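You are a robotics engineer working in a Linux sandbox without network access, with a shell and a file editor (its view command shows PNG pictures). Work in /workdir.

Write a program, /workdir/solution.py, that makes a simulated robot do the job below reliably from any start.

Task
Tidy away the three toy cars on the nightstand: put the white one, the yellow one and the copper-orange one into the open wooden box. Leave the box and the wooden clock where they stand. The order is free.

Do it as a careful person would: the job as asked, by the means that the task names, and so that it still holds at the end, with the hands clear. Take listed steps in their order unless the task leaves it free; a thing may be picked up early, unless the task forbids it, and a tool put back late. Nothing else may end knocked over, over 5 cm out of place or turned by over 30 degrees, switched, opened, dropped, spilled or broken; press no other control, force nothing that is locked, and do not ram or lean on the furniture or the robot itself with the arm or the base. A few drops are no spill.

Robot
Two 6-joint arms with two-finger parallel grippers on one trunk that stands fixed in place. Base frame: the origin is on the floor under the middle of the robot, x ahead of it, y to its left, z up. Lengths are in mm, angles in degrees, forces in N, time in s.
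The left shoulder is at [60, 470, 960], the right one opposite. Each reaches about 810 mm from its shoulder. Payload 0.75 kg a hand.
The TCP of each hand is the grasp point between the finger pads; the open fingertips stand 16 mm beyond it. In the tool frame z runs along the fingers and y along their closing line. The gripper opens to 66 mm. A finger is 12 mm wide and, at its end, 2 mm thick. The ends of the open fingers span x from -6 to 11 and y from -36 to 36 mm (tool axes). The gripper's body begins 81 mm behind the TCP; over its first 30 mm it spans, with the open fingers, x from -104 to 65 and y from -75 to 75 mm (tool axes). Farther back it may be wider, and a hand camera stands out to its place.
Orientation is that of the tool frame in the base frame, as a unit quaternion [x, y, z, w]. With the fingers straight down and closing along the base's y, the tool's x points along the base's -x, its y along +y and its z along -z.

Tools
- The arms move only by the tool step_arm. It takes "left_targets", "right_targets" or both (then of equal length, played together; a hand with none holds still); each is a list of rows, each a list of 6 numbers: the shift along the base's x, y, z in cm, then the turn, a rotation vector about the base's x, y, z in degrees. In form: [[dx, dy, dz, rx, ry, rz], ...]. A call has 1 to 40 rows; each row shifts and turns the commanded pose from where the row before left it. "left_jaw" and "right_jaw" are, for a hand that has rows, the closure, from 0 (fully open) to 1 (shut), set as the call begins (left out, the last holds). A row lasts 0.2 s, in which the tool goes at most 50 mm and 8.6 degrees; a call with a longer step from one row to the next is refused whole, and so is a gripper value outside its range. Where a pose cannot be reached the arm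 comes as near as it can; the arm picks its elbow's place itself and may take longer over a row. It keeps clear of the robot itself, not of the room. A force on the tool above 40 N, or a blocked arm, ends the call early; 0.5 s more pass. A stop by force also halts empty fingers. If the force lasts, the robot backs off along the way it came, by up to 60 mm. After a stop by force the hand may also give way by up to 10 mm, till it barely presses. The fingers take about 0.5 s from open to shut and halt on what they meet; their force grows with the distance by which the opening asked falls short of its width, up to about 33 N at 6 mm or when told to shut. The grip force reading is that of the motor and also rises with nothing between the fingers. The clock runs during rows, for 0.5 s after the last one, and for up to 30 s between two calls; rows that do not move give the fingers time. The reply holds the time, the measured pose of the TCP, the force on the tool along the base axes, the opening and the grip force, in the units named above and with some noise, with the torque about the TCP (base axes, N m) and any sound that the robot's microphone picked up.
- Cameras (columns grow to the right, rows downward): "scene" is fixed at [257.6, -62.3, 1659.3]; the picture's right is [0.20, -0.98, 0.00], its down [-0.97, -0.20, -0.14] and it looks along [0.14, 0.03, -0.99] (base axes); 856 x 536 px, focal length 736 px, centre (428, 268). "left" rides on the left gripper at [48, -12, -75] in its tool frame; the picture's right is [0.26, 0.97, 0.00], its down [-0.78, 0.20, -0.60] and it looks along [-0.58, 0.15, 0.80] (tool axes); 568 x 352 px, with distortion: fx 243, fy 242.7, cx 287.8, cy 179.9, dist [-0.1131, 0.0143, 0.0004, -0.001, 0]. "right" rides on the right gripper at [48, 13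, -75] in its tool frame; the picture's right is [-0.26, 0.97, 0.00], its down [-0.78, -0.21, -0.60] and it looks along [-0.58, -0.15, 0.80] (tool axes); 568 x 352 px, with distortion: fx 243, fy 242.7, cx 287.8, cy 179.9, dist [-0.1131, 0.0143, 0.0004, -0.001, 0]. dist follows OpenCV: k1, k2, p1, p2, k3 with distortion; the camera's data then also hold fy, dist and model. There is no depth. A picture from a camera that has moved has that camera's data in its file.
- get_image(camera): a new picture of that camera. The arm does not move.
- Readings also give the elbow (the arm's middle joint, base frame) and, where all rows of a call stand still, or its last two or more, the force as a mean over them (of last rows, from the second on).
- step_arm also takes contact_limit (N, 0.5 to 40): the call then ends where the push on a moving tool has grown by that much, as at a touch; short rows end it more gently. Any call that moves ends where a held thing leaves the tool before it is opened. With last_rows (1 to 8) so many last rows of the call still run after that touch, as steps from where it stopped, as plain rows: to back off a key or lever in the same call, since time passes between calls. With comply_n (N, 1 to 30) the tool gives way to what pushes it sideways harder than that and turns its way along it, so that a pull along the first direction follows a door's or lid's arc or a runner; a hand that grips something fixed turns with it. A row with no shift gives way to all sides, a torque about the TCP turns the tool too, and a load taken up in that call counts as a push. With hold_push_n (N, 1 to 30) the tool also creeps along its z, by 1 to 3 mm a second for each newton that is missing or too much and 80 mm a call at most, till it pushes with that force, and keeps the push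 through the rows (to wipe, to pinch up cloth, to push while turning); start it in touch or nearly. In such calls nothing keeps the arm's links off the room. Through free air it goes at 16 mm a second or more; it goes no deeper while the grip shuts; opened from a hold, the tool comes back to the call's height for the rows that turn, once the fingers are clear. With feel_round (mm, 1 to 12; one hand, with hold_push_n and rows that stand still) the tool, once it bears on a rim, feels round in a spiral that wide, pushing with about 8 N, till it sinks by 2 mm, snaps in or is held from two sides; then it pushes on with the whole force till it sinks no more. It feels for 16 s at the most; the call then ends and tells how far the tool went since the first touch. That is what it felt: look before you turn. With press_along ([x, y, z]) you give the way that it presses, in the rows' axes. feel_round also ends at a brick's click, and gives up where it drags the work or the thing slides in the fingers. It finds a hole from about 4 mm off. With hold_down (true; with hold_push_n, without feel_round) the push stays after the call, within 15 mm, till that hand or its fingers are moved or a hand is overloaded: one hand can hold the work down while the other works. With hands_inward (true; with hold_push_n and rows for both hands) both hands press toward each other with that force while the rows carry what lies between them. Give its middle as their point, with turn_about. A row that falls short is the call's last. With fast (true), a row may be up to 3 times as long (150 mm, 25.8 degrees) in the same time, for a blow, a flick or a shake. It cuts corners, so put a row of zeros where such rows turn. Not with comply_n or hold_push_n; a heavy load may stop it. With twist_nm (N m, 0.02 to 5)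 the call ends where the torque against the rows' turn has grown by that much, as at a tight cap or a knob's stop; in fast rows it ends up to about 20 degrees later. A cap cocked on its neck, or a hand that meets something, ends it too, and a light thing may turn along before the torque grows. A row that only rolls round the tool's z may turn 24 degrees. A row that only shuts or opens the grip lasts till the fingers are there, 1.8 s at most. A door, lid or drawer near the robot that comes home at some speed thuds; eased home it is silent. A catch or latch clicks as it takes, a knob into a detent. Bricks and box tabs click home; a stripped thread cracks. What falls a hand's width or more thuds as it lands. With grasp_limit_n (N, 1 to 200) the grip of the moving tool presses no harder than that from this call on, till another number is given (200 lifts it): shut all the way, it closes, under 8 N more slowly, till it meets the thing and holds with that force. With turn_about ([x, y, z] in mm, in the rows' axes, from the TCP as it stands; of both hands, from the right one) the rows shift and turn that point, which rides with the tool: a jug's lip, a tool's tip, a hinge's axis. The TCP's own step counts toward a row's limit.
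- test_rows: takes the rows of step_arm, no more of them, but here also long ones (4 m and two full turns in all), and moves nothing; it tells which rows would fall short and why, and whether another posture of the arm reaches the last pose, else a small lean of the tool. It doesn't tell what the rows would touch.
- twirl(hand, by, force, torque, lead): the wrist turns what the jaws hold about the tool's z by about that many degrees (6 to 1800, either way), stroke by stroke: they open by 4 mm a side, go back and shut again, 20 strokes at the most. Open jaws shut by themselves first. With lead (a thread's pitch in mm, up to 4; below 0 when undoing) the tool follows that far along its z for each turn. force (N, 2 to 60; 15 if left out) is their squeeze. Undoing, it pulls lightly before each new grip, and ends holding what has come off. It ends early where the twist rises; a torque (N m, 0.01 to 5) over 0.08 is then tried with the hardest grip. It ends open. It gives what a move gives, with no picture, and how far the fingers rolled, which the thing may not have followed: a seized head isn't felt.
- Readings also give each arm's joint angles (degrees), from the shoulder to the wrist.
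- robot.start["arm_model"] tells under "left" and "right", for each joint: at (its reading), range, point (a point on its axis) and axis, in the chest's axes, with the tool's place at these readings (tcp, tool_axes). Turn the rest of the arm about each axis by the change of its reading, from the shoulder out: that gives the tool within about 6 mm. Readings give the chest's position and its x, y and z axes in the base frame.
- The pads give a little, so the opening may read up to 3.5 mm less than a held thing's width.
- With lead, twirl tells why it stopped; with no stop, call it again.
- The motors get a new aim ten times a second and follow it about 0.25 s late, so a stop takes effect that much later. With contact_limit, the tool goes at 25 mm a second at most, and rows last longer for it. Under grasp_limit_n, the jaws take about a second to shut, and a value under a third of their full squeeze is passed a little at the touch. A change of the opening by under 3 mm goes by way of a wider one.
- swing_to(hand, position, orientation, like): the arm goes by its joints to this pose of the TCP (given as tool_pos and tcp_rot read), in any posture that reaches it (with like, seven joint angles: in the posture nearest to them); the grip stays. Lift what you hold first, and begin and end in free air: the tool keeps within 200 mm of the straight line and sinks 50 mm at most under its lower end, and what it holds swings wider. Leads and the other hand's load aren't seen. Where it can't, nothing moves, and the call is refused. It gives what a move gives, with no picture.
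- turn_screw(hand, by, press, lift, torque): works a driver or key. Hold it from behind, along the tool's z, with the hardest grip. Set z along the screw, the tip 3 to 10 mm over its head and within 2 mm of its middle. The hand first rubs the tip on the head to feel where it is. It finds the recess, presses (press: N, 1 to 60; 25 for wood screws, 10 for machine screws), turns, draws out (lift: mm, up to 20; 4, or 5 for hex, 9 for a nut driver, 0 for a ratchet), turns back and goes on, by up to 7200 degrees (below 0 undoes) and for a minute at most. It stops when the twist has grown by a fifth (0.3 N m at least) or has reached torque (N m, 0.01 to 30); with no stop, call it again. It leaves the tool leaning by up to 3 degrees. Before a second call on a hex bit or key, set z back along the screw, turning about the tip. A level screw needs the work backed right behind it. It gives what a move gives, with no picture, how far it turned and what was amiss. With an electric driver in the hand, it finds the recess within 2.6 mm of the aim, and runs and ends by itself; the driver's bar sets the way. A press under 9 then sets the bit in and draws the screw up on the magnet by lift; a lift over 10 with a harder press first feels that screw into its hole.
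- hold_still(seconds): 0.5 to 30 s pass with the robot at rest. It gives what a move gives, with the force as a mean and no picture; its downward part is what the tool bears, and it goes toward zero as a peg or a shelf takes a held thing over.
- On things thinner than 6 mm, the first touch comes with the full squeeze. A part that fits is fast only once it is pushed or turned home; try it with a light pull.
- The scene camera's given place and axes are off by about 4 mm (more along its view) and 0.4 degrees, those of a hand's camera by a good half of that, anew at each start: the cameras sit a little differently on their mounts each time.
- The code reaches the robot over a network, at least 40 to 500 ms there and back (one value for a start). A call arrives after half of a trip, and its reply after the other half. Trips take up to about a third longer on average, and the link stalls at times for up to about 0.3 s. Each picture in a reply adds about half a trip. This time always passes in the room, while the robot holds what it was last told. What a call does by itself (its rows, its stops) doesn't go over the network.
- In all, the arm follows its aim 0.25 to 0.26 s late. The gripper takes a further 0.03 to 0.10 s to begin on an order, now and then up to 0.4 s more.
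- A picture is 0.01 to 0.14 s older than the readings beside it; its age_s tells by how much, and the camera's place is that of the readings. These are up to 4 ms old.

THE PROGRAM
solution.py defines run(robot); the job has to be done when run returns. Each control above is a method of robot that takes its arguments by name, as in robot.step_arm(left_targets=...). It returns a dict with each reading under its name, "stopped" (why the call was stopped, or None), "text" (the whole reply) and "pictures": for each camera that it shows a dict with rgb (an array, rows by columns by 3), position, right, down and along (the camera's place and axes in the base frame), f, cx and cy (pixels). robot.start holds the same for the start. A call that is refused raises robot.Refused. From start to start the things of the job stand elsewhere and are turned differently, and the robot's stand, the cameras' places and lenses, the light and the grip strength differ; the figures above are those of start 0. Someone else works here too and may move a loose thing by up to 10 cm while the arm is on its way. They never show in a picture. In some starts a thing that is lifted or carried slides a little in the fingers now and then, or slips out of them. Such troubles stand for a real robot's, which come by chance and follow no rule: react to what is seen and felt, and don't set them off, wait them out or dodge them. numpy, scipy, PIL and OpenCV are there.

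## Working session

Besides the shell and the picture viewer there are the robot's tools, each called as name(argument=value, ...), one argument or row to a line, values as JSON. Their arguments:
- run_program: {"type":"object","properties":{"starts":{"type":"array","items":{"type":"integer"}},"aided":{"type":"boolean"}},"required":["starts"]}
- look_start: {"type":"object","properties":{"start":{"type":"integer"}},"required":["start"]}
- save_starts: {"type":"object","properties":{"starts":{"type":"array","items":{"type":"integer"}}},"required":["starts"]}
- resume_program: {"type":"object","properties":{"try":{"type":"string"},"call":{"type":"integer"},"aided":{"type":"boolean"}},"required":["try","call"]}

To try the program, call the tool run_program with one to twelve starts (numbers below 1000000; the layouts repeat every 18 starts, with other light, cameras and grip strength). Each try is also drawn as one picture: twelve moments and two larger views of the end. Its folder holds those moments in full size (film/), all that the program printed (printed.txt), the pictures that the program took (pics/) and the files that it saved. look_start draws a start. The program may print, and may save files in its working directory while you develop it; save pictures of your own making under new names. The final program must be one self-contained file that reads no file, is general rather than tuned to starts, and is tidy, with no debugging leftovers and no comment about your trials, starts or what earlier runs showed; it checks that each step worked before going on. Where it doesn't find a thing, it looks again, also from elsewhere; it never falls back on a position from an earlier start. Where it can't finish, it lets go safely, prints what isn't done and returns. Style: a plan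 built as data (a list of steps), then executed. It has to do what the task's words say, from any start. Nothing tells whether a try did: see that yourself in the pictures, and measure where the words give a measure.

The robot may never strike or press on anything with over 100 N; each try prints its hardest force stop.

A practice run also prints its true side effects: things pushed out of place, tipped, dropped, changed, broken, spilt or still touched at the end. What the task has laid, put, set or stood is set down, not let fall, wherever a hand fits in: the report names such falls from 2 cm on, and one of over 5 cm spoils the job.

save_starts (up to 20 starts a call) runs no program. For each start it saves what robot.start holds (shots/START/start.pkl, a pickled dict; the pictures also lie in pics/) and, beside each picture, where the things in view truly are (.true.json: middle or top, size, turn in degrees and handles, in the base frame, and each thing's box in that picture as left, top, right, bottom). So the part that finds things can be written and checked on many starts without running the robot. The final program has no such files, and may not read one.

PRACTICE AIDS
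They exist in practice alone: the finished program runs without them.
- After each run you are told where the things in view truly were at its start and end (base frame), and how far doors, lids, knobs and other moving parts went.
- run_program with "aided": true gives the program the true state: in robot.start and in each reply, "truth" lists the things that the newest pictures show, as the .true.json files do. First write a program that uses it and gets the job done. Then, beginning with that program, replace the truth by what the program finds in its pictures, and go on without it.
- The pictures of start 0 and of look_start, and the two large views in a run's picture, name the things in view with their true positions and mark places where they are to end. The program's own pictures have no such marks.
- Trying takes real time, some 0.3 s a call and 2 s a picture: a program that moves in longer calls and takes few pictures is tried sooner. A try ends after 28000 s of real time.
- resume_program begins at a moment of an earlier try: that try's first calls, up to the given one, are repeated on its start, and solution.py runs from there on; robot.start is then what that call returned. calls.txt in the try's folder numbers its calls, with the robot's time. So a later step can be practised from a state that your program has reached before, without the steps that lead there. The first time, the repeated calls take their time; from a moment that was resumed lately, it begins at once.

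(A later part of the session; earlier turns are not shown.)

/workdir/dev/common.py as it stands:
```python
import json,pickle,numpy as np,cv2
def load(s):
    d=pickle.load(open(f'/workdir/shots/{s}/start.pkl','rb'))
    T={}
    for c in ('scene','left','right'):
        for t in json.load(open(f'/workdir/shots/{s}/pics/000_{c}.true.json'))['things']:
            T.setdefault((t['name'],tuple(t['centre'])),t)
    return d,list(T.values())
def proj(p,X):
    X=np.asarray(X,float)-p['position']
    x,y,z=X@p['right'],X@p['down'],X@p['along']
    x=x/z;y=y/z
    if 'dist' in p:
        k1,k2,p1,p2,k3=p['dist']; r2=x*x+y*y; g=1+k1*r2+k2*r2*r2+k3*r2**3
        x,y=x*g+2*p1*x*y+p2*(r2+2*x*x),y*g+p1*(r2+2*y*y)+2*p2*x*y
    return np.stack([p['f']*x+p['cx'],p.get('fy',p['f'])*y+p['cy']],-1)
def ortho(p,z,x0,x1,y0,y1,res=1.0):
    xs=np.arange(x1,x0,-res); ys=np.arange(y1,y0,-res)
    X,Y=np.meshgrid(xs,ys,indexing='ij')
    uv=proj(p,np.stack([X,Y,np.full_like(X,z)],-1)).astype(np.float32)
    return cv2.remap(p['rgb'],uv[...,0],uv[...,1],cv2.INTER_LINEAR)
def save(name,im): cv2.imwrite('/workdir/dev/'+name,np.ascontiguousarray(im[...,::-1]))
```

```bash
cd /workdir/parts; sed -n 1,380p p6.py
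```

```text
# ---------------------------------------------------------------- moving a hand

TOUCH_STEP = 3.0
FRICTION_PLAY = 0.1                          # degrees within which a joint's friction turns round
THINNEST_HOLD = 4.0                          # the least gap of fingers that hold a car
USUAL_OFFSETS = np.array([0.7, 0.4, 0.4, 2.0, 1.5, 2.0])     # of the joints from their readings
USUAL_DRIFT, USUAL_MISS = 9.0, 2.0           # of all that the scene camera shows, and of one edge


class Hitch(Exception):
    """A step did not work."""


def turns_between(poses):
    """The rotation vector from each pose to the next."""
    return Rotation.from_matrix(poses[1:, :3, :3] @ np.swapaxes(poses[:-1, :3, :3], 1, 2)).as_rotvec(degrees=True)


class Hand:
    """Moves one arm along postures, and knows what it holds."""

    def __init__(self, robot, name):
        self.robot, self.name, self.arm = robot, name, Arm(name, robot.start)
        self.offsets = np.zeros(6)           # by how much the joints truly differ from their readings
        self.read(robot.start)
        self.aim = self.joints               # the posture that the last command was meant to give
        self.drag = np.zeros(6)              # from -1 to 1: the way in which each joint last moved
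        self.car = self.load = None          # the name of a held car, and its pose in the tool's axes
        self.way_back = None                 # the move that puts a held car back where it was taken
        self.goal = self.refuge = None       # poses of the tool: the one it is after, and one to draw back to
        self.failures = []                   # postures of the goals that it has given up
        self.own_view = View(robot.start["pictures"][name])      # its camera in the tool's axes
        self.own_view.pose = inverse(self.tool) @ self.own_view.pose
        cover_fingers(self.own_view, np.eye(4), OPEN)

    def locate(self, read_tool):
        self.joints = self.arm.joints(shift(*self.arm.drift) @ read_tool) + self.offsets

    def read(self, reply):
        tool = shift(*reply[f"{self.name}_tool_pos"])
        tool[:3, :3] = Rotation.from_quat(reply[f"{self.name}_tcp_rot"]).as_matrix()
        self.locate(tool)
        self.gap, self.push = reply[f"{self.name}_finger_gap"], reply[f"{self.name}_force"][2]

    def correct(self, offsets, drift):
        self.aim, self.joints = self.aim + offsets - self.offsets, self.joints + offsets - self.offsets
        self.offsets, self.arm.drift = offsets, drift

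    @property
    def tool(self):
        return self.arm.tool(self.joints)

    def play(self, postures, gap=None, drag=None):
        """One call through these postures; the drag follows from their steps unless it is given."""
        postures, drags = np.array([self.aim, *postures]), [self.drag]
        for step in np.diff(postures, axis=0):
            drags.append(np.clip(drags[-1] + step / FRICTION_PLAY, -1, 1) if drag is None else drag)
        poses = self.arm.command(postures - self.offsets, np.array(drags))
        rows = np.hstack([np.diff(poses[:, :3, 3], axis=0) / 10, turns_between(poses)])
        pieces = 1 + np.maximum(length(rows[:, :3]) / 4.5, length(rows[:, 3:]) / 8).astype(int)
        rows = np.repeat(rows / pieces[:, None], pieces, 0)
        jaw = {} if gap is None else {f"{self.name}_jaw": 1 - gap / OPEN}
        reply = self.robot.step_arm(**{f"{self.name}_targets": rows.tolist()}, **jaw)
        self.read(reply)
        self.aim, self.drag = postures[-1], drags[-1]
        if reply["stopped"]:
            self.aim, self.drag = self.joints, np.zeros(6)
            self.read(self.robot.hold_still(seconds=0.8))
        if self.car and self.gap < THINNEST_HOLD:
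            car, self.car, self.load = self.car, None, None
            raise Hitch(f"the {car} car slipped out of the fingers")
        if reply["stopped"]:
            raise Hitch(f"the {self.name} arm was stopped: {reply['stopped']}")

    def set_gap(self, gap):
        self.play([self.aim] * 4, gap)

    def follow(self, path, pace=8.0):
        """Go along a path at so many mm a row, and correct the course after each call."""
        tools = self.arm.tool(path)
        ways = np.maximum(detour(path[1:], path[:-1]), apart(tools[1:], tools[:-1]))
        clock = np.cumsum([0, *np.maximum(ways / pace, length(turns_between(tools)) / 6)])
        ticks = np.linspace(0, clock[-1], int(clock[-1]) + 2)[1:]
        postures = np.column_stack([np.interp(ticks, clock, joint) for joint in path.T])
        for some in np.array_split(postures, 1 + len(postures) // 13):
            self.play([*some, some[-1]])
            self.aim = self.joints
            if apart(self.tool, self.arm.tool(some[-1])) > 35:
                raise Hitch(f"the {self.name} arm does not follow its path")

    def settle(self, tool, tolerance=1.5):
        """Go straight to a pose nearby, and correct until the readings agree with it."""
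        goal = self.arm.joints(tool)
        if joint_room(goal) < -2:
            raise Hitch(f"the {self.name} arm does not reach there")
        for _ in range(3):
            if apart(self.tool, tool) > tolerance or length(turns_between(np.array([self.tool, tool]))) > tolerance:
                self.follow(np.linspace(self.aim, goal, 8))
        if apart(self.tool, tool) > tolerance + 5:
            raise Hitch(f"something holds the {self.name} hand back")

    def rise(self):
        self.settle(shift(0, 0, LIFT) @ self.tool, 5.0)

    def touch(self, farthest, nearest=0.0):
        """Creep straight down until the hand stops following, and ease it off; tells whether it touched.

        Before it has gone as far as nearest, a light brush does not stop it.
        """
        start, gone, pushes = self.arm.tool(self.aim), [0.0], [self.push]
        for way in np.arange(TOUCH_STEP, farthest + 2 * TOUCH_STEP, TOUCH_STEP):
            self.play([self.arm.joints(shift(0, 0, -way) @ start)])
            gone.append((start - self.tool)[2, 3])
            stalled = len(gone) > 2 and gone[-1] - gone[-3] < 0.9 * TOUCH_STEP and gone[-1] > nearest - TOUCH_STEP
            pressing = gone[-1] - gone[-2] < TOUCH_STEP / 2 and self.push > max(np.median(pushes), 7) + 7
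            pushes.append(self.push)
            if stalled or pressing:
                self.ease_off()
                return True
        self.aim = self.joints
        return False

    def ease_off(self):
        """Pull against the joints' friction, harder and harder, until the hand just comes off the ground."""
        ground, goal = self.tool[2, 3], self.arm.joints(shift(0, 0, 1) @ self.tool)
        drag = np.clip(2 * (goal - self.joints) / FRICTION_PLAY, -1, 1)
        lead = (self.arm.command(goal, drag) - self.arm.command(goal, 0 * drag))[2, 3]
        for part in np.arange(0.2, 2.2, 1.5 / max(lead, 4)):
            self.play([goal], drag=part * drag)
            if self.tool[2, 3] > ground + 0.5:
                break
        self.aim, self.drag = self.joints, min(part, 1) * drag


@dataclass
class Sighting:
    """Strokes (k x 2 x 3) of a thing, as a hand's camera and as the scene camera showed them."""
    hand: Hand
    reading: np.ndarray                      # the joint angles as they were read
    seen: np.ndarray                         # in the axes of the hand's camera
    charted: np.ndarray

    def misses(self):
        """By how many mm the ends of the charted strokes miss the seen ones, with the arm as it is corrected."""
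        camera = self.hand.arm.tool(self.reading + self.hand.offsets) @ self.hand.own_view.pose
        across = unit(np.cross(self.seen[:, :1], self.seen[:, 1:]))
        return (local(camera, self.charted) * across).sum(-1).ravel()


def reconcile(hands, sightings):
    """Find the joints' offsets and the scene camera's drift that best explain all sightings, and correct the hands."""
    def misses(errors):
        for hand, offsets in zip(hands, errors[2:].reshape(-1, 6)):
            hand.correct(offsets * USUAL_OFFSETS, np.append(errors[:2] * USUAL_DRIFT, 0.0))
        return np.concatenate([errors, *[sighting.misses() / USUAL_MISS for sighting in sightings]])

    misses(least_squares(misses, np.zeros(2 + 6 * len(hands)), loss="soft_l1", f_scale=1.5).x)


# ---------------------------------------------------------------- the steps

SURE_ROOM, SURE_BOX, SURE_CLOCK, SURE_RIM = 0.19, 0.17, 0.35, 0.09    # the least scores of a thing that is found
STRAYED, MOVED = 20.0, 36.0                  # a thing that is seen so far from its place may have moved, has moved
NEAR = 24.0                                  # the last look at a car is from this far back
DOORS_GAP = 26.6                             # what the gap reads when a car is held squarely by its doors
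CABIN_GAP = 19.0                             # below this gap, a car may hang by its cabin
ROOF_PRESS = 4.0                             # the hand aims so far below a roof that it presses on


class Job:
    """What the robot knows, and the steps that plans are made of. A step that fails raises Hitch."""

    def __init__(self, robot):
        self.robot = robot
        self.hands = {name: Hand(robot, name) for name in ("left", "right")}
        self.world, self.room_known = None, False
        self.charted = {}                    # the poses of the box and the cars at the last look from above
        self.sightings = []
        self.wood = {}                       # for each camera, the colour that the nightstand has in it
        self.done = set()                    # the cars that have been seen in the box
        self.unsettled = set()               # the cars that have been lifted and not set down since
        self.missing = set()                 # the things that the last look did not show
        self.clock_views = []                # the last picture from above, and others that the clock was sought in
        self.unseen = None                   # points of the nightstand, and for each the need to see it
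        self.mirages = []                    # names and poses of cars that were not there at a closer look
        self.tows = []                       # the names of the cars that were towed
        self.doubted_grips = []              # and of those that were let go for a poor grip
        self.doubted_places = []             # poses of things that a close look did not bear out

    # -- helpers

    def space(self, hand, *without):
        """The room as this hand has to mind it, without the car that it holds and these others."""
        other, = (other for other in self.hands.values() if other is not hand)
        return Space(self.world, hand.arm, other.arm.bulk(other.joints), {hand.car, *without}, hand.failures)

    def spaces(self, *without):
        return {name: self.space(hand, *without) for name, hand in self.hands.items()}

    def cars_to_come(self, car):
        """How many cars will need room in the box after this one."""
        return len(PAINTS) - len({car, *self.world.boxed_cars()})

    def travel(self, hand, tool, without=None, landing=False, insist=False):
        """Plan a route to a pose of the tool and follow it, the slower the tighter it is."""
        space = self.space(hand, without)
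        path, risk = space.route(hand.aim, hand.arm.joints(tool), hand.gap, hand.load, landing)
        if risk > RISKY_ROUTE and not insist:
            raise Hitch(f"the {hand.name} arm has no clear way")
        hand.follow(path, 8 + 26 / (1 + space.risk(path[1:], hand.gap, hand.load, landing) / 0.03))

    def view(self, camera):
        """A new picture, with the arms and the pendant masked."""
        view = View(self.robot.get_image(camera=camera)["pictures"][camera])
        if camera in self.hands:
            hand = self.hands[camera]
            hand.locate(view.pose @ inverse(hand.own_view.pose))
            view.pose = hand.tool @ hand.own_view.pose
            cover_fingers(view, hand.tool, hand.gap)
        for hand in self.hands.values():
            if hand.name != camera:
                view.cover_balls(*hand.arm.balls(hand.joints, hand.gap))
        if self.room_known:
            if camera == "scene":
                cover_lamp(view, self.world.lamp)
            view.wood = self.wood[camera] = wood_colour(view, self.world, self.wood.get(camera))
        return view

    def calibrate(self, hand, view, name, pose, strokes):
        """Correct the arms and the view by a charted thing that the view shows; returns the thing's corrected pose."""
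        seen = inverse(view.pose) @ pose
        if name in self.charted:
            charted = place(facing(self.charted[name], pose), strokes)
            self.sightings.append(Sighting(hand, hand.joints - hand.offsets, place(seen, strokes), charted))
            reconcile(self.hands.values(), self.sightings)
            view.pose = hand.tool @ hand.own_view.pose
        return view.pose @ seen

    def doubt(self, thing, pose):
        """Ask for a new look from above at a thing that seems to have left its place, once for each place."""
        if all(apart(pose, other) > STRAYED for other in self.doubted_places):
            self.doubted_places.append(pose)
            raise Hitch(f"the {thing} may have been moved")

    def note_car(self, name, pose, roll):
        self.world.cars[name], self.world.rolls[name] = pose, roll
        self.done = self.done | {name} if self.world.in_box(pose[:3, 3]) else self.done - {name}

    def least_score(self, name, pose):
        """The score that a car needs to be believed at this pose."""
        if any(other == name and apart(pose, mirage) < 25 for other, mirage in self.mirages):
            return CLEAR_CAR
        if self.world.in_box(pose[:3, 3]):
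            return KNOWN_CAR if name in {*self.unsettled, *self.world.boxed_cars()} else CLEAR_CAR
        return CLEAR_CAR if name in self.done else SURE_CAR

    def spot(self, view, things):
        """Search a picture for these things and note those that it shows; returns the others."""
        world, missing = self.world, set(things)
        if "box" in things:
            pose, score = find_box(view, world)
            if score > SURE_BOX:
                world.move_box(pose)
                missing.remove("box")
        if "clock" in things:
            pose, score = find_clock(self.clock_views, world)
            if score > SURE_CLOCK:
                world.clock = pose
                missing.remove("clock")
        names = [name for name in PAINTS if name in things]
        upright = [name for name in self.done if not world.rolls[name]]
        fits = [*seek_cars(view, world, names, world.stand, STAND, upright).items(),
                *[(name, car_in_place(view, world, name)) for name in names if name in world.boxed_cars()]]
        for name, (pose, roll, score) in fits:
            if name in missing and score > self.least_score(name, pose):
                self.note_car(name, pose, roll)
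                missing.remove(name)
        return missing

    def sight(self, hand, name):
        """Note a car as the hand's camera shows it near where it should be."""
        world, view = self.world, self.view(hand.name)
        expected = world.cars[name]
        fits = seek_cars(view, world, [name], expected, (MOVED + 6, MOVED + 6))
        found = name in fits and fits[name][-1] > SURE_CAR
        pose, roll, score = fits[name] if found else car_in_place(view, world, name)
        if score < (KNOWN_CAR if world.in_box(pose[:3, 3]) else SURE_CAR) or apart(pose, expected) > MOVED:
            if name in self.unsettled or name not in world.boxed_cars():
                self.mirages.append((name, expected))
                self.done.discard(name)
            raise Hitch(f"the {name} car is not where it should be")
        if name in self.charted and apart(pose, expected) > STRAYED:
            self.doubt(f"{name} car", expected)
        pose, _ = settle_car(view, world, name, pose, roll, [2, 2, 4, 1.5], [0.7], 0.5)
        pose = self.calibrate(hand, view, name, pose, strokes_along(rectangle(CAR[[1, 1]], 0), 100))
        self.note_car(name, standing(*pose[:3, 3], yaw_of(pose)), roll)
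        return world.cars[name]

    def sight_load(self, hand, view, skews=(0,)):
        """See how the held car sits in the fingers, and mask it; tells whether it was seen."""
        sags = (0, 14) if hand.gap < CABIN_GAP else (0,)
        guesses = [hand.tool @ hand.load @ standing(0, 0, -sag, skew) for sag, skew in product(sags, skews)]
        pose, score = surest([settle_car(view, self.world, hand.car, guess, self.world.rolls[hand.car],
                                         [7, 1, 4, 3, 10], (2.5, 1.4, 0.8), FAINT_GROUND) for guess in guesses])
        if score > KNOWN_CAR:
            hand.load = inverse(hand.tool) @ pose
        view.cover(place(hand.tool @ hand.load, combinations(*[(-half - 2, half + 2) for half in CAR])))
        return score > SURE_CAR

    def sight_box(self, hand, view):
        """See from close by where the box is, if enough of it is in view, and where the cars in it are."""
        world = self.world
        strokes = shown_strokes(view, world.box, BOX_STROKES)
        if len(strokes) >= 50:
            pose = settle_box(view, world.box, loose=True)
            if rim_score(view, pose) > SURE_RIM:
                self.calibrate(hand, view, "box", pose, strokes[::len(strokes) // 10])
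                world.move_box(settle_box(view, world.box, loose=False))
            else:
                self.doubt("box", world.box)
        for name in set(world.boxed_cars()) - {hand.car}:
            pose, score = find_cars(view, world, [name], world.box, BOX_INSIDE, world.rolls[name])[name]
            if score > CLEAR_CAR:
                world.cars[name] = pose

    # -- looking

    def find_room(self):
        self.room_known = False
        self.world, score = find_room(self.view("scene"))
        self.room_known = score > SURE_ROOM

    def park(self, hand):
        """Draw an arm in beside its shoulder, where it hides little of the nightstand."""
        outward = np.sign(hand.arm.shoulder[1])
        postures = combinations(outward * np.arange(-20, 41, 10), (-15, -30), [125], [0], [75], (-90, 0, 90))
        middles, radii = hand.arm.balls(postures, OPEN)
        eye = np.array(self.robot.start["pictures"]["scene"]["position"])
        shadows = eye + (middles - eye) * ((eye[2] - TOP) / (eye[2] - middles[..., 2:]))
        hiding = expit((2 * radii - block_distance(local(self.world.stand, shadows), STAND)) / 15).mean(1)
        ways = detour(postures, hand.aim)
        best = np.argmin(5 * self.space(hand).risk(postures, OPEN) + hiding + 2e-5 * ways)
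        if ways[best] > 40:
            self.travel(hand, hand.arm.tool(postures[best]), insist=True)
        hand.goal = hand.refuge = None

    def look(self):
        """Find what the scene camera shows, and note where it cannot see."""
        if not self.room_known:
            self.find_room()
        if not self.room_known:
            raise Hitch("the nightstand is not to be seen")
        world, view = self.world, self.view("scene")
        self.clock_views[:1] = [view]
        missing = self.spot(view, {"box", "clock", *PAINTS})
        self.charted = {name: pose for name, pose in {"box": world.box, **world.cars}.items() if name not in missing}
        self.missing = missing - self.done - (set() if world.clock is None else {"clock"})
        points = world.parked(world.on_stand(20, -10), 0)[:, :3, 3]
        shown = view.read(blurred(view.clear, 12 * view.scale(points[0])), view.pixels(points))
        need = 1.1 - shown * world.shows(view.eye, points)
        for name in self.missing & set(world.cars):
            need += 3 * (length(points - world.cars[name][:3, 3]) < 60)
            if name not in world.boxed_cars():
                del world.cars[name]
        self.unseen = points, need

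    def watch_box(self):
        """See from above that the box has not been moved while an arm was on its way."""
        pose, score = find_box(self.view("scene"), self.world)
        if score > SURE_BOX and apart(pose, self.world.box) > STRAYED:
            self.world.move_box(pose)
            raise Hitch("the box has been moved")

    def forget_mirages(self):
        self.mirages = []

    def peek(self, hand, tool):
        """Search for the missing things with a hand's camera."""
        hand.set_gap(OPEN)
        self.travel(hand, tool)
```

```bash
cd /workdir/parts; sed -n 381,720p p6.py
```

```text
        view = self.view(hand.name)
        self.clock_views += [view] if "clock" in self.missing else []
        self.missing = self.spot(view, self.missing)

    # -- taking a car

    def reach(self, hand, move):
        hand.goal = move.grip
        hand.set_gap(move.hold.gap)
        self.travel(hand, move.grip @ shift(0, 0, -STANDOFF))
        hand.refuge = hand.tool

    def choose_grip(self, hand, move):
        """Look at the car, and choose the grip anew for where it is seen."""
        pose = self.sight(hand, move.car)
        tools, tilts, costs = grips(self.space(hand, move.car), pose, move.hold)
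        costs += pitch_cost(tilts - move.rest.tilts) + 0.003 * detour(*map(hand.arm.joints, (tools, move.grip)))
        if costs.min() > min(move.cost + 0.8, TOO_COSTLY):
            raise Hitch(f"the {hand.name} hand has no good grip on the {move.car} car")
        move.tilt, move.grip = tilts[costs.argmin()], tools[costs.argmin()]

    def close_in(self, hand, move):
        """Come near the car, and correct until the camera shows it in line with the fingers."""
        self.travel(hand, move.grip @ shift(0, 0, -NEAR), landing=True)
        for _ in range(3):
            hand.settle(move.grip @ shift(0, 0, -NEAR), 2.5)
            before = self.world.cars[move.car]
            pose = facing(self.sight(hand, move.car), before)
            if apart(pose, before) > 12 or abs(wrap(yaw_of(pose) - yaw_of(before))) > 12:
                raise Hitch(f"the {move.car} car has moved")
            move.grip = pose @ inverse(before) @ move.grip
            if np.all(np.abs(local(move.grip, hand.tool[:3, 3])[:2]) < 5):
                return
        raise Hitch(f"the {hand.name} hand does not come to rest over the {move.car} car")

    def grip(self, hand, move):
        """Feel down for the nightstand with the car between the fingers, and shut them."""
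        pose, above = self.world.cars[move.car], shift(0, 0, 13) @ move.grip
        for _ in range(2):
            hand.settle(above, 2.0)
            hand.touch(24, nearest=11)
            off_middle = (hand.tool - move.grip)[:3, 3] @ pose[:3, 0]
            if abs(off_middle) < 4.5:
                break
            above = shift(*-pose[:3, 0] * off_middle / 2) @ above
        if hand.tool[2, 3] - move.grip[2, 3] > 11:
            raise Hitch(f"the {hand.name} hand met something above the {move.car} car")
        hand.set_gap(0.0)
        if hand.gap < THINNEST_HOLD:
            raise Hitch(f"the {hand.name} hand did not get hold of the {move.car} car")
        self.charted.pop(move.car, None)
        hand.car = move.car
        hand.load = facing(load_at(move.tilt) @ shift(move.hold.overhang, 0, -1), inverse(move.grip) @ pose)
        hand.way_back = replace(move, rest=Rests(pose, move.grip, move.grip @ shift(0, 0, -STANDOFF), move.tilt, 0.0))

    def check_grip(self, hand):
        """A car that is held by a wheel or an end would swing. If the gap is odd, look, and let go of such a car."""
        if abs(hand.gap - DOORS_GAP) < 1.6:
            return
        seen = self.sight_load(hand, self.view(hand.name), (-25, 0, 25))
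        central = seen and abs(tilt_and_offset(hand.load)[1][0, 3]) < 9
        if not central and self.doubted_grips.count(hand.car) < 3:
            self.doubted_grips.append(hand.car)
            hand.car = hand.load = None
            hand.set_gap(PICK_GAP)
            raise Hitch(f"the {hand.name} hand got a poor grip on the {self.doubted_grips[-1]} car")

    def lift(self, hand):
        """Raise the car a little. If it slides in the fingers, it goes straight back down."""
        name, gap = hand.car, hand.gap
        self.done.discard(name)
        self.unsettled.add(name)
        hand.rise()
        if abs(hand.gap - gap) > 4:
            self.lower(hand)
            self.let_go(hand)
            raise Hitch(f"the {name} car slid in the fingers")

    # -- leaving a car

    def draw(self, hand, move, load, spot, height):
        """Take a car straight over the nightstand to a spot, with the hand higher by so much."""
        stages = towing(hand.tool, load, spot, height)
        if self.space(hand, move.car).rate(stages[1:], hand.gap, load) > move.cost + 0.5:
            raise Hitch(f"there is no clear way to tow the {move.car} car")
        hand.way_back = hand.refuge = None
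        self.tows.append(move.car)
        hand.follow(hand.arm.joints(np.array([hand.tool, *stages])), 5.0)
        hand.refuge = hand.tool @ shift(0, 0, -STANDOFF)

    def tow(self, hand, move):
        """Draw a held car just above the nightstand, and lower it."""
        self.draw(hand, move, hand.load, move.rest.spots, TOW_HEIGHT)
        self.lower(hand)

    def roll(self, hand, move):
        """Feel down for the roof of a car, press on it lightly, and roll the car along."""
        pose = self.world.cars[move.car]
        spot = pose @ shift(local(pose, move.rest.spots[:3, 3])[0])
        hand.settle(shift(0, 0, 13) @ move.grip, 2.0)
        if not hand.touch(24, nearest=7) or abs(hand.tool[2, 3] - move.grip[2, 3]) > 11:
            raise Hitch(f"the {hand.name} hand did not meet the roof of the {move.car} car")
        self.charted.pop(move.car, None)
        self.draw(hand, move, inverse(hand.tool) @ pose, spot, -ROOF_PRESS)
        self.world.cars[move.car] = spot
        self.withdraw(hand, move.car)

    def carry(self, hand, move):
        hand.goal, hand.refuge = move.rest.tools, None
        self.travel(hand, move.rest.hovers)
        hand.refuge = hand.tool

    def check_load(self, hand):
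        self.sight_load(hand, self.view(hand.name))

    def choose_place(self, hand, move):
        """Look at the held car and into the box, and choose the place anew for what is seen."""
        for _ in range(3):
            view = self.view(hand.name)
            self.sight_load(hand, view)
            self.sight_box(hand, view)
            tilt, offset = tilt_and_offset(hand.load)
            rests = box_rests(self.spaces(hand.car), self.cars_to_come(hand.car), offset)[hand.name]
            detours = detour(hand.arm.joints(rests.hovers), hand.aim)
            costs = rests.costs_after(tilt) + 0.001 * detours
            if costs.min(initial=np.inf) > min(move.cost + 0.8, TOO_COSTLY):
                break
            move.rest = rests[costs.argmin()]
            self.carry(hand, move)
            if detours[costs.argmin()] < 150:
                return
        raise Hitch(f"the {hand.name} hand finds no good place in the box")

    def set_down(self, hand, move):
        """Lower the car until it touches."""
        wheels = place(move.rest.tools @ hand.load, combinations((-30, 30), (-14, 14), [-CAR[2]]))
        landed = shift(0, 0, max(footing(move.rest.spots)[2] - wheels[:, 2].min(), 0)) @ move.rest.tools
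        self.travel(hand, shift(0, 0, 13) @ landed, landing=True)
        hand.settle(shift(0, 0, 13) @ landed, 3.0)
        if not hand.touch(32) or hand.tool[2, 3] - landed[2, 3] > 14:
            raise Hitch(f"the {hand.car} car did not come to stand where it should")
        self.unsettled.discard(hand.car)

    def lower(self, hand):
        """Lower the car straight down onto whatever is below it."""
        hand.touch(hand.tool[2, 3] - TOP)

    def let_go(self, hand):
        name, pose, hand.car, hand.load = hand.car, hand.tool @ hand.load, None, None
        self.world.cars[name] = self.world.parked(pose[:3, 3], yaw_of(pose))
        hand.set_gap(max(RELEASE_GAP, hand.gap + 10))
        self.withdraw(hand, name)

    def withdraw(self, hand, name):
        """Rise off a car, and go back to where the hand has room."""
        hand.rise()
        if hand.refuge is not None:
            self.travel(hand, hand.refuge, name, landing=True, insist=True)

    def confirm(self, hand, move):
        """See that the car stands where it was set down; if that is out of view, the next look has to show it."""
        if hand.own_view.sees(local(hand.tool, place(self.world.cars[move.car], CAR_BALLS[:, :3]))).all():
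            self.sight(hand, move.car)

    def draw_back(self, hand):
        """After trouble: give up the hand's goal, and go back to where it last had room."""
        goal, refuge, hand.goal, hand.refuge = hand.goal, hand.refuge, None, None
        if goal is not None:
            hand.failures.append(hand.arm.joints(goal))
        if refuge is not None:
            if not hand.car:
                hand.set_gap(np.clip(RELEASE_GAP, hand.gap, hand.gap + 12))
            self.travel(hand, refuge, landing=True, insist=True)


# ---------------------------------------------------------------- the plans

MOST_PLANS, MOST_HITCHES, MOST_RECOVERIES, MOST_ROUTED = 45, 14, 5, 8


def viewpoint(space, own_view, points, need):
    """The clear pose of the tool from which its camera shows most of what is needed, and which points it shows."""
    low, high = (-STAND[0] - 40, -STAND[1], 90, -180, -45, -20), (STAND[0], STAND[1], 260, 180, 45, 20)
    x, y, z, yaw, tilt, roll = np.random.default_rng(0).uniform(low, high, (4000, 6)).T
    tools = space.world.stand @ standing(x, y, z, yaw) @ turn(0, roll) @ turn(1, -tilt) @ FINGERS_DOWN
    inner = cv2.erode(own_view.clear, np.ones((41, 41)), borderValue=0)
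    best = None, np.zeros(len(points), bool), 0.0
    for tool in tools[space.rate([tools], OPEN) < 0.04][:400]:
        eye, seen = (tool @ own_view.pose)[:3, 3], local(tool, points)
        shown = (own_view.read(inner, own_view.pixels(seen)) > 0.5) & own_view.sees(seen)
        shown &= (length(points - eye) < 400) & (unit(eye - points)[:, 2] > 0.55)
        if shown @ need > best[-1]:
            shown &= space.world.shows(eye, points)
            best = surest([best, (tool, shown, shown @ need)])
    return best


def search_plan(job):
    """The steps of one look from elsewhere; none if no such look would show much that is new."""
    points, need = job.unseen
    hand, tool, shown, gain = surest([(hand, *viewpoint(job.space(hand), hand.own_view, points, need))
                                      for hand in job.hands.values()])
    need[shown] = 0
    return [(Job.peek, hand, tool), (Job.park, hand)] if gain > 2 else []


def route_cost(job, move):
    """What the routes to the car and onward with it add to the cost of a move."""
    hand = job.hands[move.hand]
    standoff, lifted, hover = hand.arm.joints(np.array([move.grip @ shift(0, 0, -STANDOFF),
                                                        shift(0, 0, LIFT) @ move.grip, move.rest.hovers]))
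    risks = [job.space(hand).route(hand.aim, standoff, move.hold.gap)[1]]
    if move.lifted:
        risks.append(job.space(hand, move.car).route(lifted, hover, REST_GAP, load_at(move.tilt))[1])
    return sum(4 * max(risk - CALM_ROUTE, 0) ** 2 if risk <= RISKY_ROUTE else np.inf for risk in risks)


def cheapest(job, moves, best=None):
    """Of these moves and the best one so far, the cheapest with its routes; None if all are too costly.

    Towing a car costs the more, the oftener it has been towed.
    """
    for move in sorted(filter(None, moves), key=cost_of)[:MOST_ROUTED]:
        move.cost += 0 if move.lifted else RELAY_COST * job.tows.count(move.car) ** 2
        if move.cost < min(cost_of(best) - 0.05, TOO_COSTLY):
            move.cost += route_cost(job, move)
            best = move if move.cost < min(cost_of(best), TOO_COSTLY) else best
    return best


def best_move(job, cars):
    """The best move of one of these cars, straight to its place in the box or by way of a handier one, or None."""
    world = job.world
    in_box = box_rests(job.spaces(*cars), job.cars_to_come(cars[0]))
    relays = (relays_in_box if cars[0] in world.boxed_cars() else relays_on_stand)(job.spaces(*cars), in_box)
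    takes = [(job.space(hand, car), car, name) for name, hand in job.hands.items() for car in cars]
    best = cheapest(job, [move for space, car, hand in takes
                          for move in carries(space, car, [in_box[hand], relays[hand]])])
    for holds in ([FIRM], PINCHES, [ROOF]):
        limit = min(cost_of(best) - 0.05, TOO_COSTLY)
        best = cheapest(job, [move for space, car, hand in takes if holds[0] is not ROOF or not world.rolls[car]
                              for move in tows(space, car, relays[hand], holds, limit)], best)
    return best


def choose_move(job):
    """The next move, or None. A car that has slipped into the box comes first: it has yet to be set down."""
    fallen = [[car] for car in sorted(job.done & job.unsettled)]
    loose = [car for car in job.world.cars if car not in job.world.boxed_cars()]
    moves = (best_move(job, cars) for cars in (*fallen, loose) if cars and job.world.box is not None)
    return next(filter(None, moves), None)


def move_plan(job):
    """The steps that move one car; none if no car is left that can be moved."""
    move = choose_move(job)
    if move is None:
        return []
    hand = job.hands[move.hand]
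    boxing = job.world.in_box(move.rest.spots[:3, 3])
    approach = [(Job.reach, hand, move),
                (Job.watch_box,),
                (Job.choose_grip, hand, move),
                (Job.close_in, hand, move)]
    carry = [(Job.grip, hand, move),
             (Job.check_grip, hand),
             (Job.lift, hand),
             (Job.carry, hand, move),
             (Job.choose_place, hand, move) if boxing else (Job.check_load, hand),
             (Job.set_down, hand, move),
             (Job.let_go, hand)]
    tow = [(Job.grip, hand, move),
           (Job.tow, hand, move),
           (Job.let_go, hand)]
    roll = [(Job.roll, hand, move)]
    leave = [(Job.confirm, hand, move),
             (Job.park, hand),
             (Job.look,)]
    return approach + (carry if move.lifted else roll if move.hold is ROOF else tow) + leave


def next_plan(job):
    """Search for what is missing, or else move a car, or else give dismissed sightings another chance."""
    second_chance = [(Job.forget_mirages,), (Job.look,)] if job.missing and job.mirages else []
    return (search_plan(job) if job.missing else []) or move_plan(job) or second_chance


def recovery_plan(job, attempt):
    """The steps back to empty, parked hands. A held car goes back where it was taken, or failing that straight down."""
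    plan = [(Job.draw_back, hand) for hand in job.hands.values()]
    for hand in (hand for hand in job.hands.values() if hand.car):
        if attempt <= 2 and hand.way_back:
            plan += [(Job.carry, hand, hand.way_back), (Job.check_load, hand), (Job.set_down, hand, hand.way_back)]
        elif attempt < MOST_RECOVERIES:
            plan += [(Job.lower, hand)]
        plan += [(Job.let_go, hand)]
    return plan + [(Job.park, hand) for hand in job.hands.values()] + [(Job.look,)]


def execute(job, plan):
    """Take the steps of a plan in their order; tells whether all of them worked."""
    try:
        for action, *arguments in plan:
            action(job, *arguments)
    except (Hitch, job.robot.Refused) as hitch:
        print(f"Trouble: {hitch}")
        return False
    return True


def recover(job):
    """Get back to a safe state after a step has failed; tells whether that worked."""
    return any(execute(job, recovery_plan(job, attempt)) for attempt in range(1, MOST_RECOVERIES + 1))


def run(robot):
    job = Job(robot)
    plan = [(Job.find_room,), *[(Job.park, hand) for hand in job.hands.values()], (Job.find_room,), (Job.look,)]
    hitches = 0
    for _ in range(MOST_PLANS):
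        if not execute(job, plan):
            hitches += 1
            if not recover(job) or hitches >= MOST_HITCHES:
                break
        plan = next_plan(job)
        if not plan:
            break
    undone = [f"Not done: the {name} car " + ("fell into the box." if name in job.done else "is not seen in the box.")
              for name in PAINTS if name not in job.done - job.unsettled]
    print("\n".join(undone) or "All three cars are set down in the box.")
```

View /workdir/runs/032_start403/pics/008_scene.png

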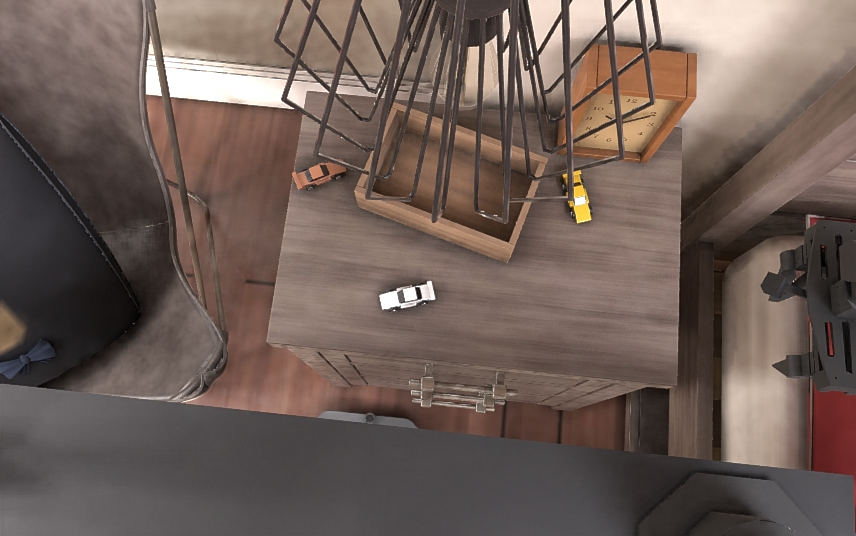

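```bash
cd /workdir/dev; cat lib.py; cat tscene.py; ls ../shots | tr '\n' ' '; cat hook.py | head -120
```

```text
import glob,sys,time
for _f in sorted(glob.glob('/workdir/parts/p*.py')): exec(compile(open(_f).read(),_f,'exec'))
from common import load,save,pickle
def draw(im,view,pose,strokes,col,k=1):
    U=(view.pixels(place(pose,strokes.reshape(-1,3))).reshape(-1,2,2)+.5)*k-.5
    for a,b in (U*16).astype(int): cv2.line(im,tuple(a.tolist()),tuple(b.tolist()),col,1,cv2.LINE_AA,4)
from lib import *
import os
def J(d,h): return np.delete(d[h+'_joint angles'],2)*([-1,1,1,-1,1,-1] if h=='left' else 1)
def one(s):
    d,T=load(s); v=View(d['pictures']['scene']); g=lambda n:[t for t in T if n in t['name']]
    for h in('left','right'): v.cover_balls(*Arm(h,d).balls(J(d,h),66))
    t0=time.time(); w,ls,ss=find_room(v); L=g('pend')[0]; t1=time.time()
    St=standing(*L['centre'][:2],0,L['yaw']+90)@shift(-10,-49)
    e=lambda P,c,yaw,per:f"{np.hypot(*(P[:2,3]-c[:2])):3.0f}/{wrap(yaw_of(P)-yaw,per):4.0f}"
    out=f"{s:3d} lamp {ls:.2f} {e(w.lamp,L['centre'],L['yaw']+85.7,20)} stand {ss:.2f} {e(w.stand,St[:3,3],yaw_of(St),360)}"
    cover_lamp(v,w.lamp); v.wood=wood_colour(v,w); b,sc=find_box(v,w); B=g('box')[0]; out+=f" box {sc:.2f} {e(b,B['centre'],B['yaw'],180)}"; w.box=b; v.wood=wood_colour(v,w)
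    k,sc=find_clock(v,w); K=g('clock'); out+=f" clock {sc:.2f} "+(e(k,K[0]['centre'],K[0]['yaw']+90,180) if K else str(local(w.stand,k[:3,3])[:2].round().astype(int)))
    t2=time.time(); im=d['pictures']['scene']['rgb'].copy()
    if sc>.3: v.cover(place(k,CLOCK_CORNERS))
    for n in PAINTS:
        c,sc=find_car(v,w,n,w.on_stand(5,0)); C=min(g('toy'),key=lambda t:np.hypot(*(c[:2,3]-t['centre'][:2])))
        out+=f" {n[0]} {sc:.2f} {e(c,C['centre'],C['yaw'],360)}"; draw(im,v,c,strokes_along(rectangle(CAR+3,0),99),(255,0,0))
    im[v.clear==0]//=2
    draw(im,v,w.stand,strokes_along(rectangle(STAND,0),99),(0,255,0));draw(im,v,b,BOX_STROKES,(0,255,255));draw(im,v,k,block_strokes(CLOCK[:2],-100,100,99),(255,0,255))
    os.makedirs('/workdir/dev/out',exist_ok=True); save(f'out/{s}.png',im)
    return out+f" t {t1-t0:.0f} {t2-t1:.0f} {time.time()-t2:.0f}"
if __name__=='__main__':
    from multiprocessing import Pool
    cv2.setNumThreads(1)
    for o in Pool(2).imap(one,[int(a) for a in sys.argv[1:]] or range(36)): print(o,flush=True)
0 1 10 11 12 13 14 15 16 17 18 19 2 20 205 206 207 21 22 23 24 25 26 27 28 29 3 30 31 32 33 34 35 4 5 6 7 8 9 

# ======== DEV ONLY ========
import pickle as _pk, time as _tm, traceback as _tb
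cv2.setNumThreads(1)
_LOG = []; _OUT = []; _T0 = _tm.time(); _STATE = {'n': 0, 't': 0, 'truth': None}
def _p(*a):
    _OUT.append(f"[{_STATE['n']:3d} {_STATE['t']:4.0f}s {_tm.time()-_T0:4.0f}r] " + ' '.join(str(x) for x in a))
def _f(P):
    return 'None' if P is None else f"({P[0,3]:.0f},{P[1,3]:.0f},{P[2,3]:.0f}|{yaw_of(P):.0f})"
def _true(P, key):
    T = [t for t in (_STATE['truth'] or []) if key in t['name']]
    if T and P is not None: return min(T, key=lambda t: np.hypot(*(P[:2, 3] - t['centre'][:2])))
def _err(P, key):
    t = _true(P, key)
    return '' if not t else f"err({P[0,3]-t['centre'][0]:.0f},{P[1,3]-t['centre'][1]:.0f}|{wrap(yaw_of(P)-t['yaw']-90*(key=='clock'),180):.0f})"
class _Robot:
    def __init__(s, r):
        s.r = r; s.start = r.start; s.Refused = r.Refused
        if len(r.start.get('pictures', {})) < 3 or 'arm_model' not in r.start:
            old = _pk.load(open('/workdir/runs/017_start82/log.pkl', 'rb'))[0][2]
            s.start = dict(r.hold_still(seconds=0.5), arm_model=r.start.get('arm_model', old['arm_model']))
            s.start['pictures'] = {c: r.get_image(camera=c)['pictures'][c] for c in ('left', 'right', 'scene')}
        _LOG.append(('start', {}, s.start)); _STATE['truth'] = r.start.get('truth')
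    def __getattr__(s, name):
        def call(**kw):
            rep = getattr(s.r, name)(**kw); _STATE['n'] += 1; _STATE['t'] = rep.get('t', _STATE['t'])
            if name == 'get_image': _STATE['truth'] = rep.get('truth')
            job = _STATE.get('job')
            extra = dict(step=_STATE.get('step'))
            if name == 'get_image' and job is not None:
                extra.update(world=None if job.world is None else _pk.loads(_pk.dumps(vars(job.world))), drift=job.hands['left'].arm.drift,
                             hands={n: dict(tool=h.tool, gap=h.gap, car=h.car, load=h.load, joints=h.joints, offsets=h.offsets) for n, h in job.hands.items()})
            _LOG.append((name, dict(kw, **extra), rep))
            if rep.get('stopped'): _p('STOPPED', rep['stopped'])
            if 'sound' in rep.get('text', '').lower(): _p('SOUND', [l for l in rep['text'].split('\n') if 'sound' in l.lower()])
            return rep
        return call
def _wrap(owner, name, after):
    g = globals(); fn = g[name] if owner is None else getattr(owner, name)
    def w(*a, **k):
        t = _tm.time(); r = fn(*a, **k); after(r, a, k, _tm.time() - t); return r
    w.__name__ = name
    if owner is None: g[name] = w
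    else: setattr(owner, name, w)
def _clr(sp, q, gap, load=None):
    m, r = sp.arm.balls(q, gap)
    if load is not None: m = np.concatenate([m, place(sp.arm.tool(q) @ load, CAR_BALLS[:, :3])], -2); r = np.r_[r, [14] * 4]
    D = [(f(local(P, m)) - r).min() for P, f, _ in sp.obstacles]
    if sp.world.box is None: D.insert(1, 999)
    return f"L{D[0]:.0f} B{D[1]:.0f} K{D[3]:.0f} C{min(D[6:-7]+[999]):.0f} o{min([D[2]]+D[4:6]+D[-7:]):.0f} J{joint_room(q).min():.0f}"
_wrap(None, 'find_room', lambda r, a, k, t: _p(f' room {_f(r[0].lamp)} {_err(r[0].lamp,"pend")} stand {_f(r[0].stand)} {r[1]:.2f}'))
_wrap(None, 'find_box', lambda r, a, k, t: _p(f' box {_f(r[0])} {_err(r[0],"box")} {r[1]:.2f}'))
_wrap(None, 'find_clock', lambda r, a, k, t: _p(f' clock {_f(r[0])} {_err(r[0],"clock")} {r[1]:.2f}'))
_wrap(None, 'find_cars', lambda r, a, k, t: _p(f' cars r{a[5]}', *[f'{n[0]} {_f(c)} {_err(c,"toy")} {s:.2f};' for n, (c, s) in r.items()]))
_wrap(Job, 'sight', lambda r, a, k, t: _p(f' sighted {_f(r)} {_err(r,"toy")} in tool', local(a[1].tool, r[:3, 3]).round(1)))
_wrap(None, 'settle_box', lambda r, a, k, t: _p(f' sighted box {k} {_f(r)} {_err(r,"box")} rim {rim_score(a[0], r):.2f} n {len(shown_strokes(a[0], r, BOX_STROKES))} moved', (r - a[1])[:3, 3].round(), 'tilt', np.degrees(r[:2, 2]).round(1)))
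_wrap(None, 'reconcile', lambda r, a, k, t: _p('  cal drift', list(a[0])[0].arm.drift[:2].round(), *[h.offsets.round(1) for h in a[0]], 'rms', np.round([np.sqrt((s.misses() ** 2).mean()) for s in a[1]], 1)[-8:]))
_sc = settle_car
def settle_car(view, world, name, pose, roll, spread, blurs, ground=1.0):
    r = _sc(view, world, name, pose, roll, spread, blurs, ground)
    if len(spread) == 4 and ground == FAINT_GROUND: _p(f'  FAINT {r[1]:.2f}')
    if len(spread) == 5:
        d = inverse(pose) @ r[0]; _p(f'  load {r[1]:.2f} moved', d[:3, 3].round(1), f'yaw {yaw_of(d):.0f} pitch {np.degrees(np.arcsin(-d[2,0])):.0f}', _err(r[0], 'toy'))
    return r
_wrap(Space, 'route', lambda r, a, k, t: _p(f' route {a[0].arm.name[0]} {"ok" if r[1] <= RISKY_ROUTE else "BAD"} x{r[1]:.2f} {_clr(a[0], r[0], *a[3:5])} peak {a[0].risk(r[0], *a[3:]).max():.2f} to {a[0].arm.tool(r[0][-1])[:3,3].round()}'))
_wrap(Hand, 'follow', lambda r, a, k, t: _p('   off', (a[0].tool - a[0].arm.tool(a[1][-1]))[:3, 3].round(1), (a[0].joints - a[1][-1]).round(1), 'gap', a[0].gap))
def _touch(r, a, k, t):
    n = a[0].name; z = []
    for name, kw, rep in _LOG[::-1]:
        if name != 'step_arm' or len(kw[n + '_targets']) != 1: break
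        z.append((-rep[n + '_tool_pos'][2], rep[n + '_force'][2]))
    z = np.array(z[::-1]); _p('   touch', r, f'z {a[0].tool[2, 3]:.1f}', ' '.join(f'{d:.1f}/{f:.0f}' for d, f in zip(np.diff(z[:, 0]), z[1:, 1])))
_wrap(Hand, 'touch', _touch)
_wrap(Hand, 'set_gap', lambda r, a, k, t: _p('   gap' if a[1] else '   shut', a[1], '->', a[0].gap))
_wrap(None, 'choose_move', lambda r, a, k, t: _p('MOVE', r and f'{r.car} {r.hand} cost {r.cost:.2f} skew {wrap(np.degrees(np.arctan2(r.grip[1,1],r.grip[0,1]))-90-yaw_of(a[0].world.cars[r.car]),180):.0f} roll {np.degrees(np.arcsin(r.grip[2,1])):.0f} tilt {r.tilt:.0f}->{r.rest.tilts:.0f} grip {_f(r.grip)} rest {_f(r.rest.spots)} {"BOX" if a[0].world.in_box(r.rest.spots[:3,3]) else f"TOW {r.hold.gap}/{r.hold.overhang}" if not r.lifted else "relay"}'))
def _placed(r, a, k, t):
    job, hand, move = a; c = _true(job.world.cars[move.car], 'toy'); b = _true(job.world.box, 'box')
    if c and b and move.car in job.done:
        B = standing(*b['centre'], b['yaw']); B = B @ turn(2, 180 * (B[:3, 0] @ job.world.box[:3, 0] < 0)); want = local(job.world.box, move.rest.spots[:3, 3])[:2]
        _p('  PLACED wanted', want.round(), 'error', (local(B, np.array(c['centre']))[:2] - want).round(1), 'yaw', round(wrap(c['yaw'] - yaw_of(move.rest.spots), 180)))
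_wrap(Job, 'confirm', _placed)
_execute = execute
def execute(job, plan):
    _STATE['job'] = job
    def steps():
        for action, *arguments in plan:
            _STATE['step'] = action.__name__
            _p(action.__name__, *[f'gripz {x.grip[2,3]:.1f} restz {x.rest.tools[2,3]:.1f} tilt {x.tilt:.0f}->{x.rest.tilts:.0f} cost {x.rest.costs:.2f}' for x in arguments if isinstance(x, Move) and action.__name__ in ('grip', 'set_down')])
            yield action, *arguments
    return _execute(job, steps())
_print = print
def print(*a):
    _p('PRINT', *a); _print(*a)
_run = run
def run(robot):
    np.set_printoptions(suppress=True, linewidth=200)
    try:
        _run(_Robot(robot))
    except Exception:
        _p(_tb.format_exc()); _print(_tb.format_exc()[-1500:])
    finally:
        _p('end'); open('trace.txt', 'w').write('\n'.join(_OUT) + '\n'); _pk.dump(_LOG, open('log.pkl', 'wb'))
```

```bash
cd /workdir/runs; for d in 0[12]*_start* 03*_start*; do if [ -f $d/trace.txt ]; then echo -n "$d "; grep " room (" $d/trace.txt | head -2 | awk '{printf "%s ", $NF}'; echo; fi; done | awk 'NF>=3{split($1,a,"start"); print a[2]%18, $0}' | sort -n | awk '{printf "%s:%s/%s  ", $1,$3,$4} END{print ""}'
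```

```text
0:0.26/0.28  0:0.29/0.29  0:0.27/0.27  0:0.18/0.20  0:0.27/0.28  1:0.29/0.32  1:0.22/0.25  1:0.23/0.23  1:0.25/0.29  1:0.37/0.37  2:0.31/0.31  2:0.20/0.23  2:0.40/0.41  2:0.32/0.34  2:0.28/0.32  2:0.32/0.32  3:0.29/0.29  3:0.26/0.31  3:0.23/0.25  3:0.25/0.30  3:0.27/0.27  4:0.31/0.34  4:0.27/0.28  4:0.27/0.30  4:0.33/0.38  4:0.33/0.38  4:0.33/0.38  4:0.33/0.38  4:0.33/0.37  4:0.31/0.34  4:0.30/0.33  5:0.20/0.20  5:0.20/0.20  5:0.20/0.20  5:0.27/0.30  5:0.27/0.28  5:0.23/0.24  5:0.32/0.38  5:0.30/0.33  6:0.24/0.24  6:0.34/0.37  6:0.27/0.28  6:0.25/0.27  6:0.40/0.40  6:0.30/0.31  6:0.30/0.31  6:0.25/0.26  6:0.36/0.36  7:0.32/0.35  7:0.32/0.35  7:0.31/0.31  7:0.27/0.27  7:0.29/0.32  7:0.27/0.30  7:0.25/0.26  7:0.17/0.19  8:0.28/0.34  8:0.28/0.34  8:0.28/0.30  8:0.40/0.42  8:0.30/0.30  8:0.22/0.26  8:0.26/0.27  8:0.32/0.36  9:0.25/0.25  9:0.25/0.25  9:0.27/0.28  9:0.28/0.31  9:0.25/0.26  9:0.34/0.36  9:0.26/0.27  9:0.24/0.24  9:0.31/0.32  9:0.26/0.28  10:0.28/0.28  10:0.25/0.26  10:0.25/0.26  10:0.40/0.43  10:0.28/0.29  10:0.28/0.30  10:0.28/0.30  10:0.28/0.29  10:0.31/0.35  11:0.25/0.28  11:0.21/0.24  11:0.22/0.23  11:0.21/0.23  12:0.30/0.30  12:0.32/0.32  12:0.25/0.27  12:0.24/0.26  13:0.23/0.24  13:0.27/0.28  13:0.31/0.31  13:0.24/0.28  14:0.36/0.37  14:0.36/0.37  14:0.34/0.34  14:0.23/0.28  14:0.38/0.38  15:0.40/0.41  15:0.32/0.32  15:0.26/0.34  15:0.31/0.31  15:0.26/0.32  15:0.37/0.36  16:0.22/0.23  16:0.39/0.43  16:0.31/0.35  17:0.26/0.27  17:0.24/0.25  
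```

save_starts(
  starts=[900,901,902,903,904,905,906,907,908,909,910,911,912,913,914,915,916,917,918,403],
)

```text
shots/900: start.pkl, pics/000_scene.true.json, pics/000_right.true.json, pics/000_left.true.json
shots/901: start.pkl, pics/000_scene.true.json, pics/000_right.true.json, pics/000_left.true.json
shots/902: start.pkl, pics/000_scene.true.json, pics/000_right.true.json, pics/000_left.true.json
shots/903: start.pkl, pics/000_scene.true.json, pics/000_right.true.json, pics/000_left.true.json
shots/904: start.pkl, pics/000_scene.true.json, pics/000_right.true.json, pics/000_left.true.json
shots/905: start.pkl, pics/000_scene.true.json, pics/000_right.true.json, pics/000_left.true.json
shots/906: start.pkl, pics/000_scene.true.json, pics/000_right.true.json, pics/000_left.true.json
shots/907: start.pkl, pics/000_scene.true.json, pics/000_right.true.json, pics/000_left.true.json
shots/908: start.pkl, pics/000_scene.true.json, pics/000_right.true.json, pics/000_left.true.json
shots/909: start.pkl, pics/000_scene.true.json, pics/000_right.true.json, pics/000_left.true.json
shots/910: start.pkl, pics/000_scene.true.json, pics/000_right.true.json, pics/000_left.true.json
shots/911: start.pkl, pics/000_scene.true.json, pics/000_right.true.json, pics/000_left.true.json
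shots/912: start.pkl, pics/000_scene.true.json, pics/000_right.true.json, pics/000_left.true.json
shots/913: start.pkl, pics/000_scene.true.json, pics/000_right.true.json, pics/000_left.true.json
shots/914: start.pkl, pics/000_scene.true.json, pics/000_right.true.json, pics/000_left.true.json
shots/915: start.pkl, pics/000_scene.true.json, pics/000_right.true.json, pics/000_left.true.json
shots/916: start.pkl, pics/000_scene.true.json, pics/000_right.true.json, pics/000_left.true.json
shots/917: start.pkl, pics/000_scene.true.json, pics/000_right.true.json, pics/000_left.true.json
shots/918: start.pkl, pics/000_scene.true.json, pics/000_right.true.json, pics/000_left.true.json
shots/403: start.pkl, pics/000_scene.true.json, pics/000_right.true.json, pics/000_left.true.json
```

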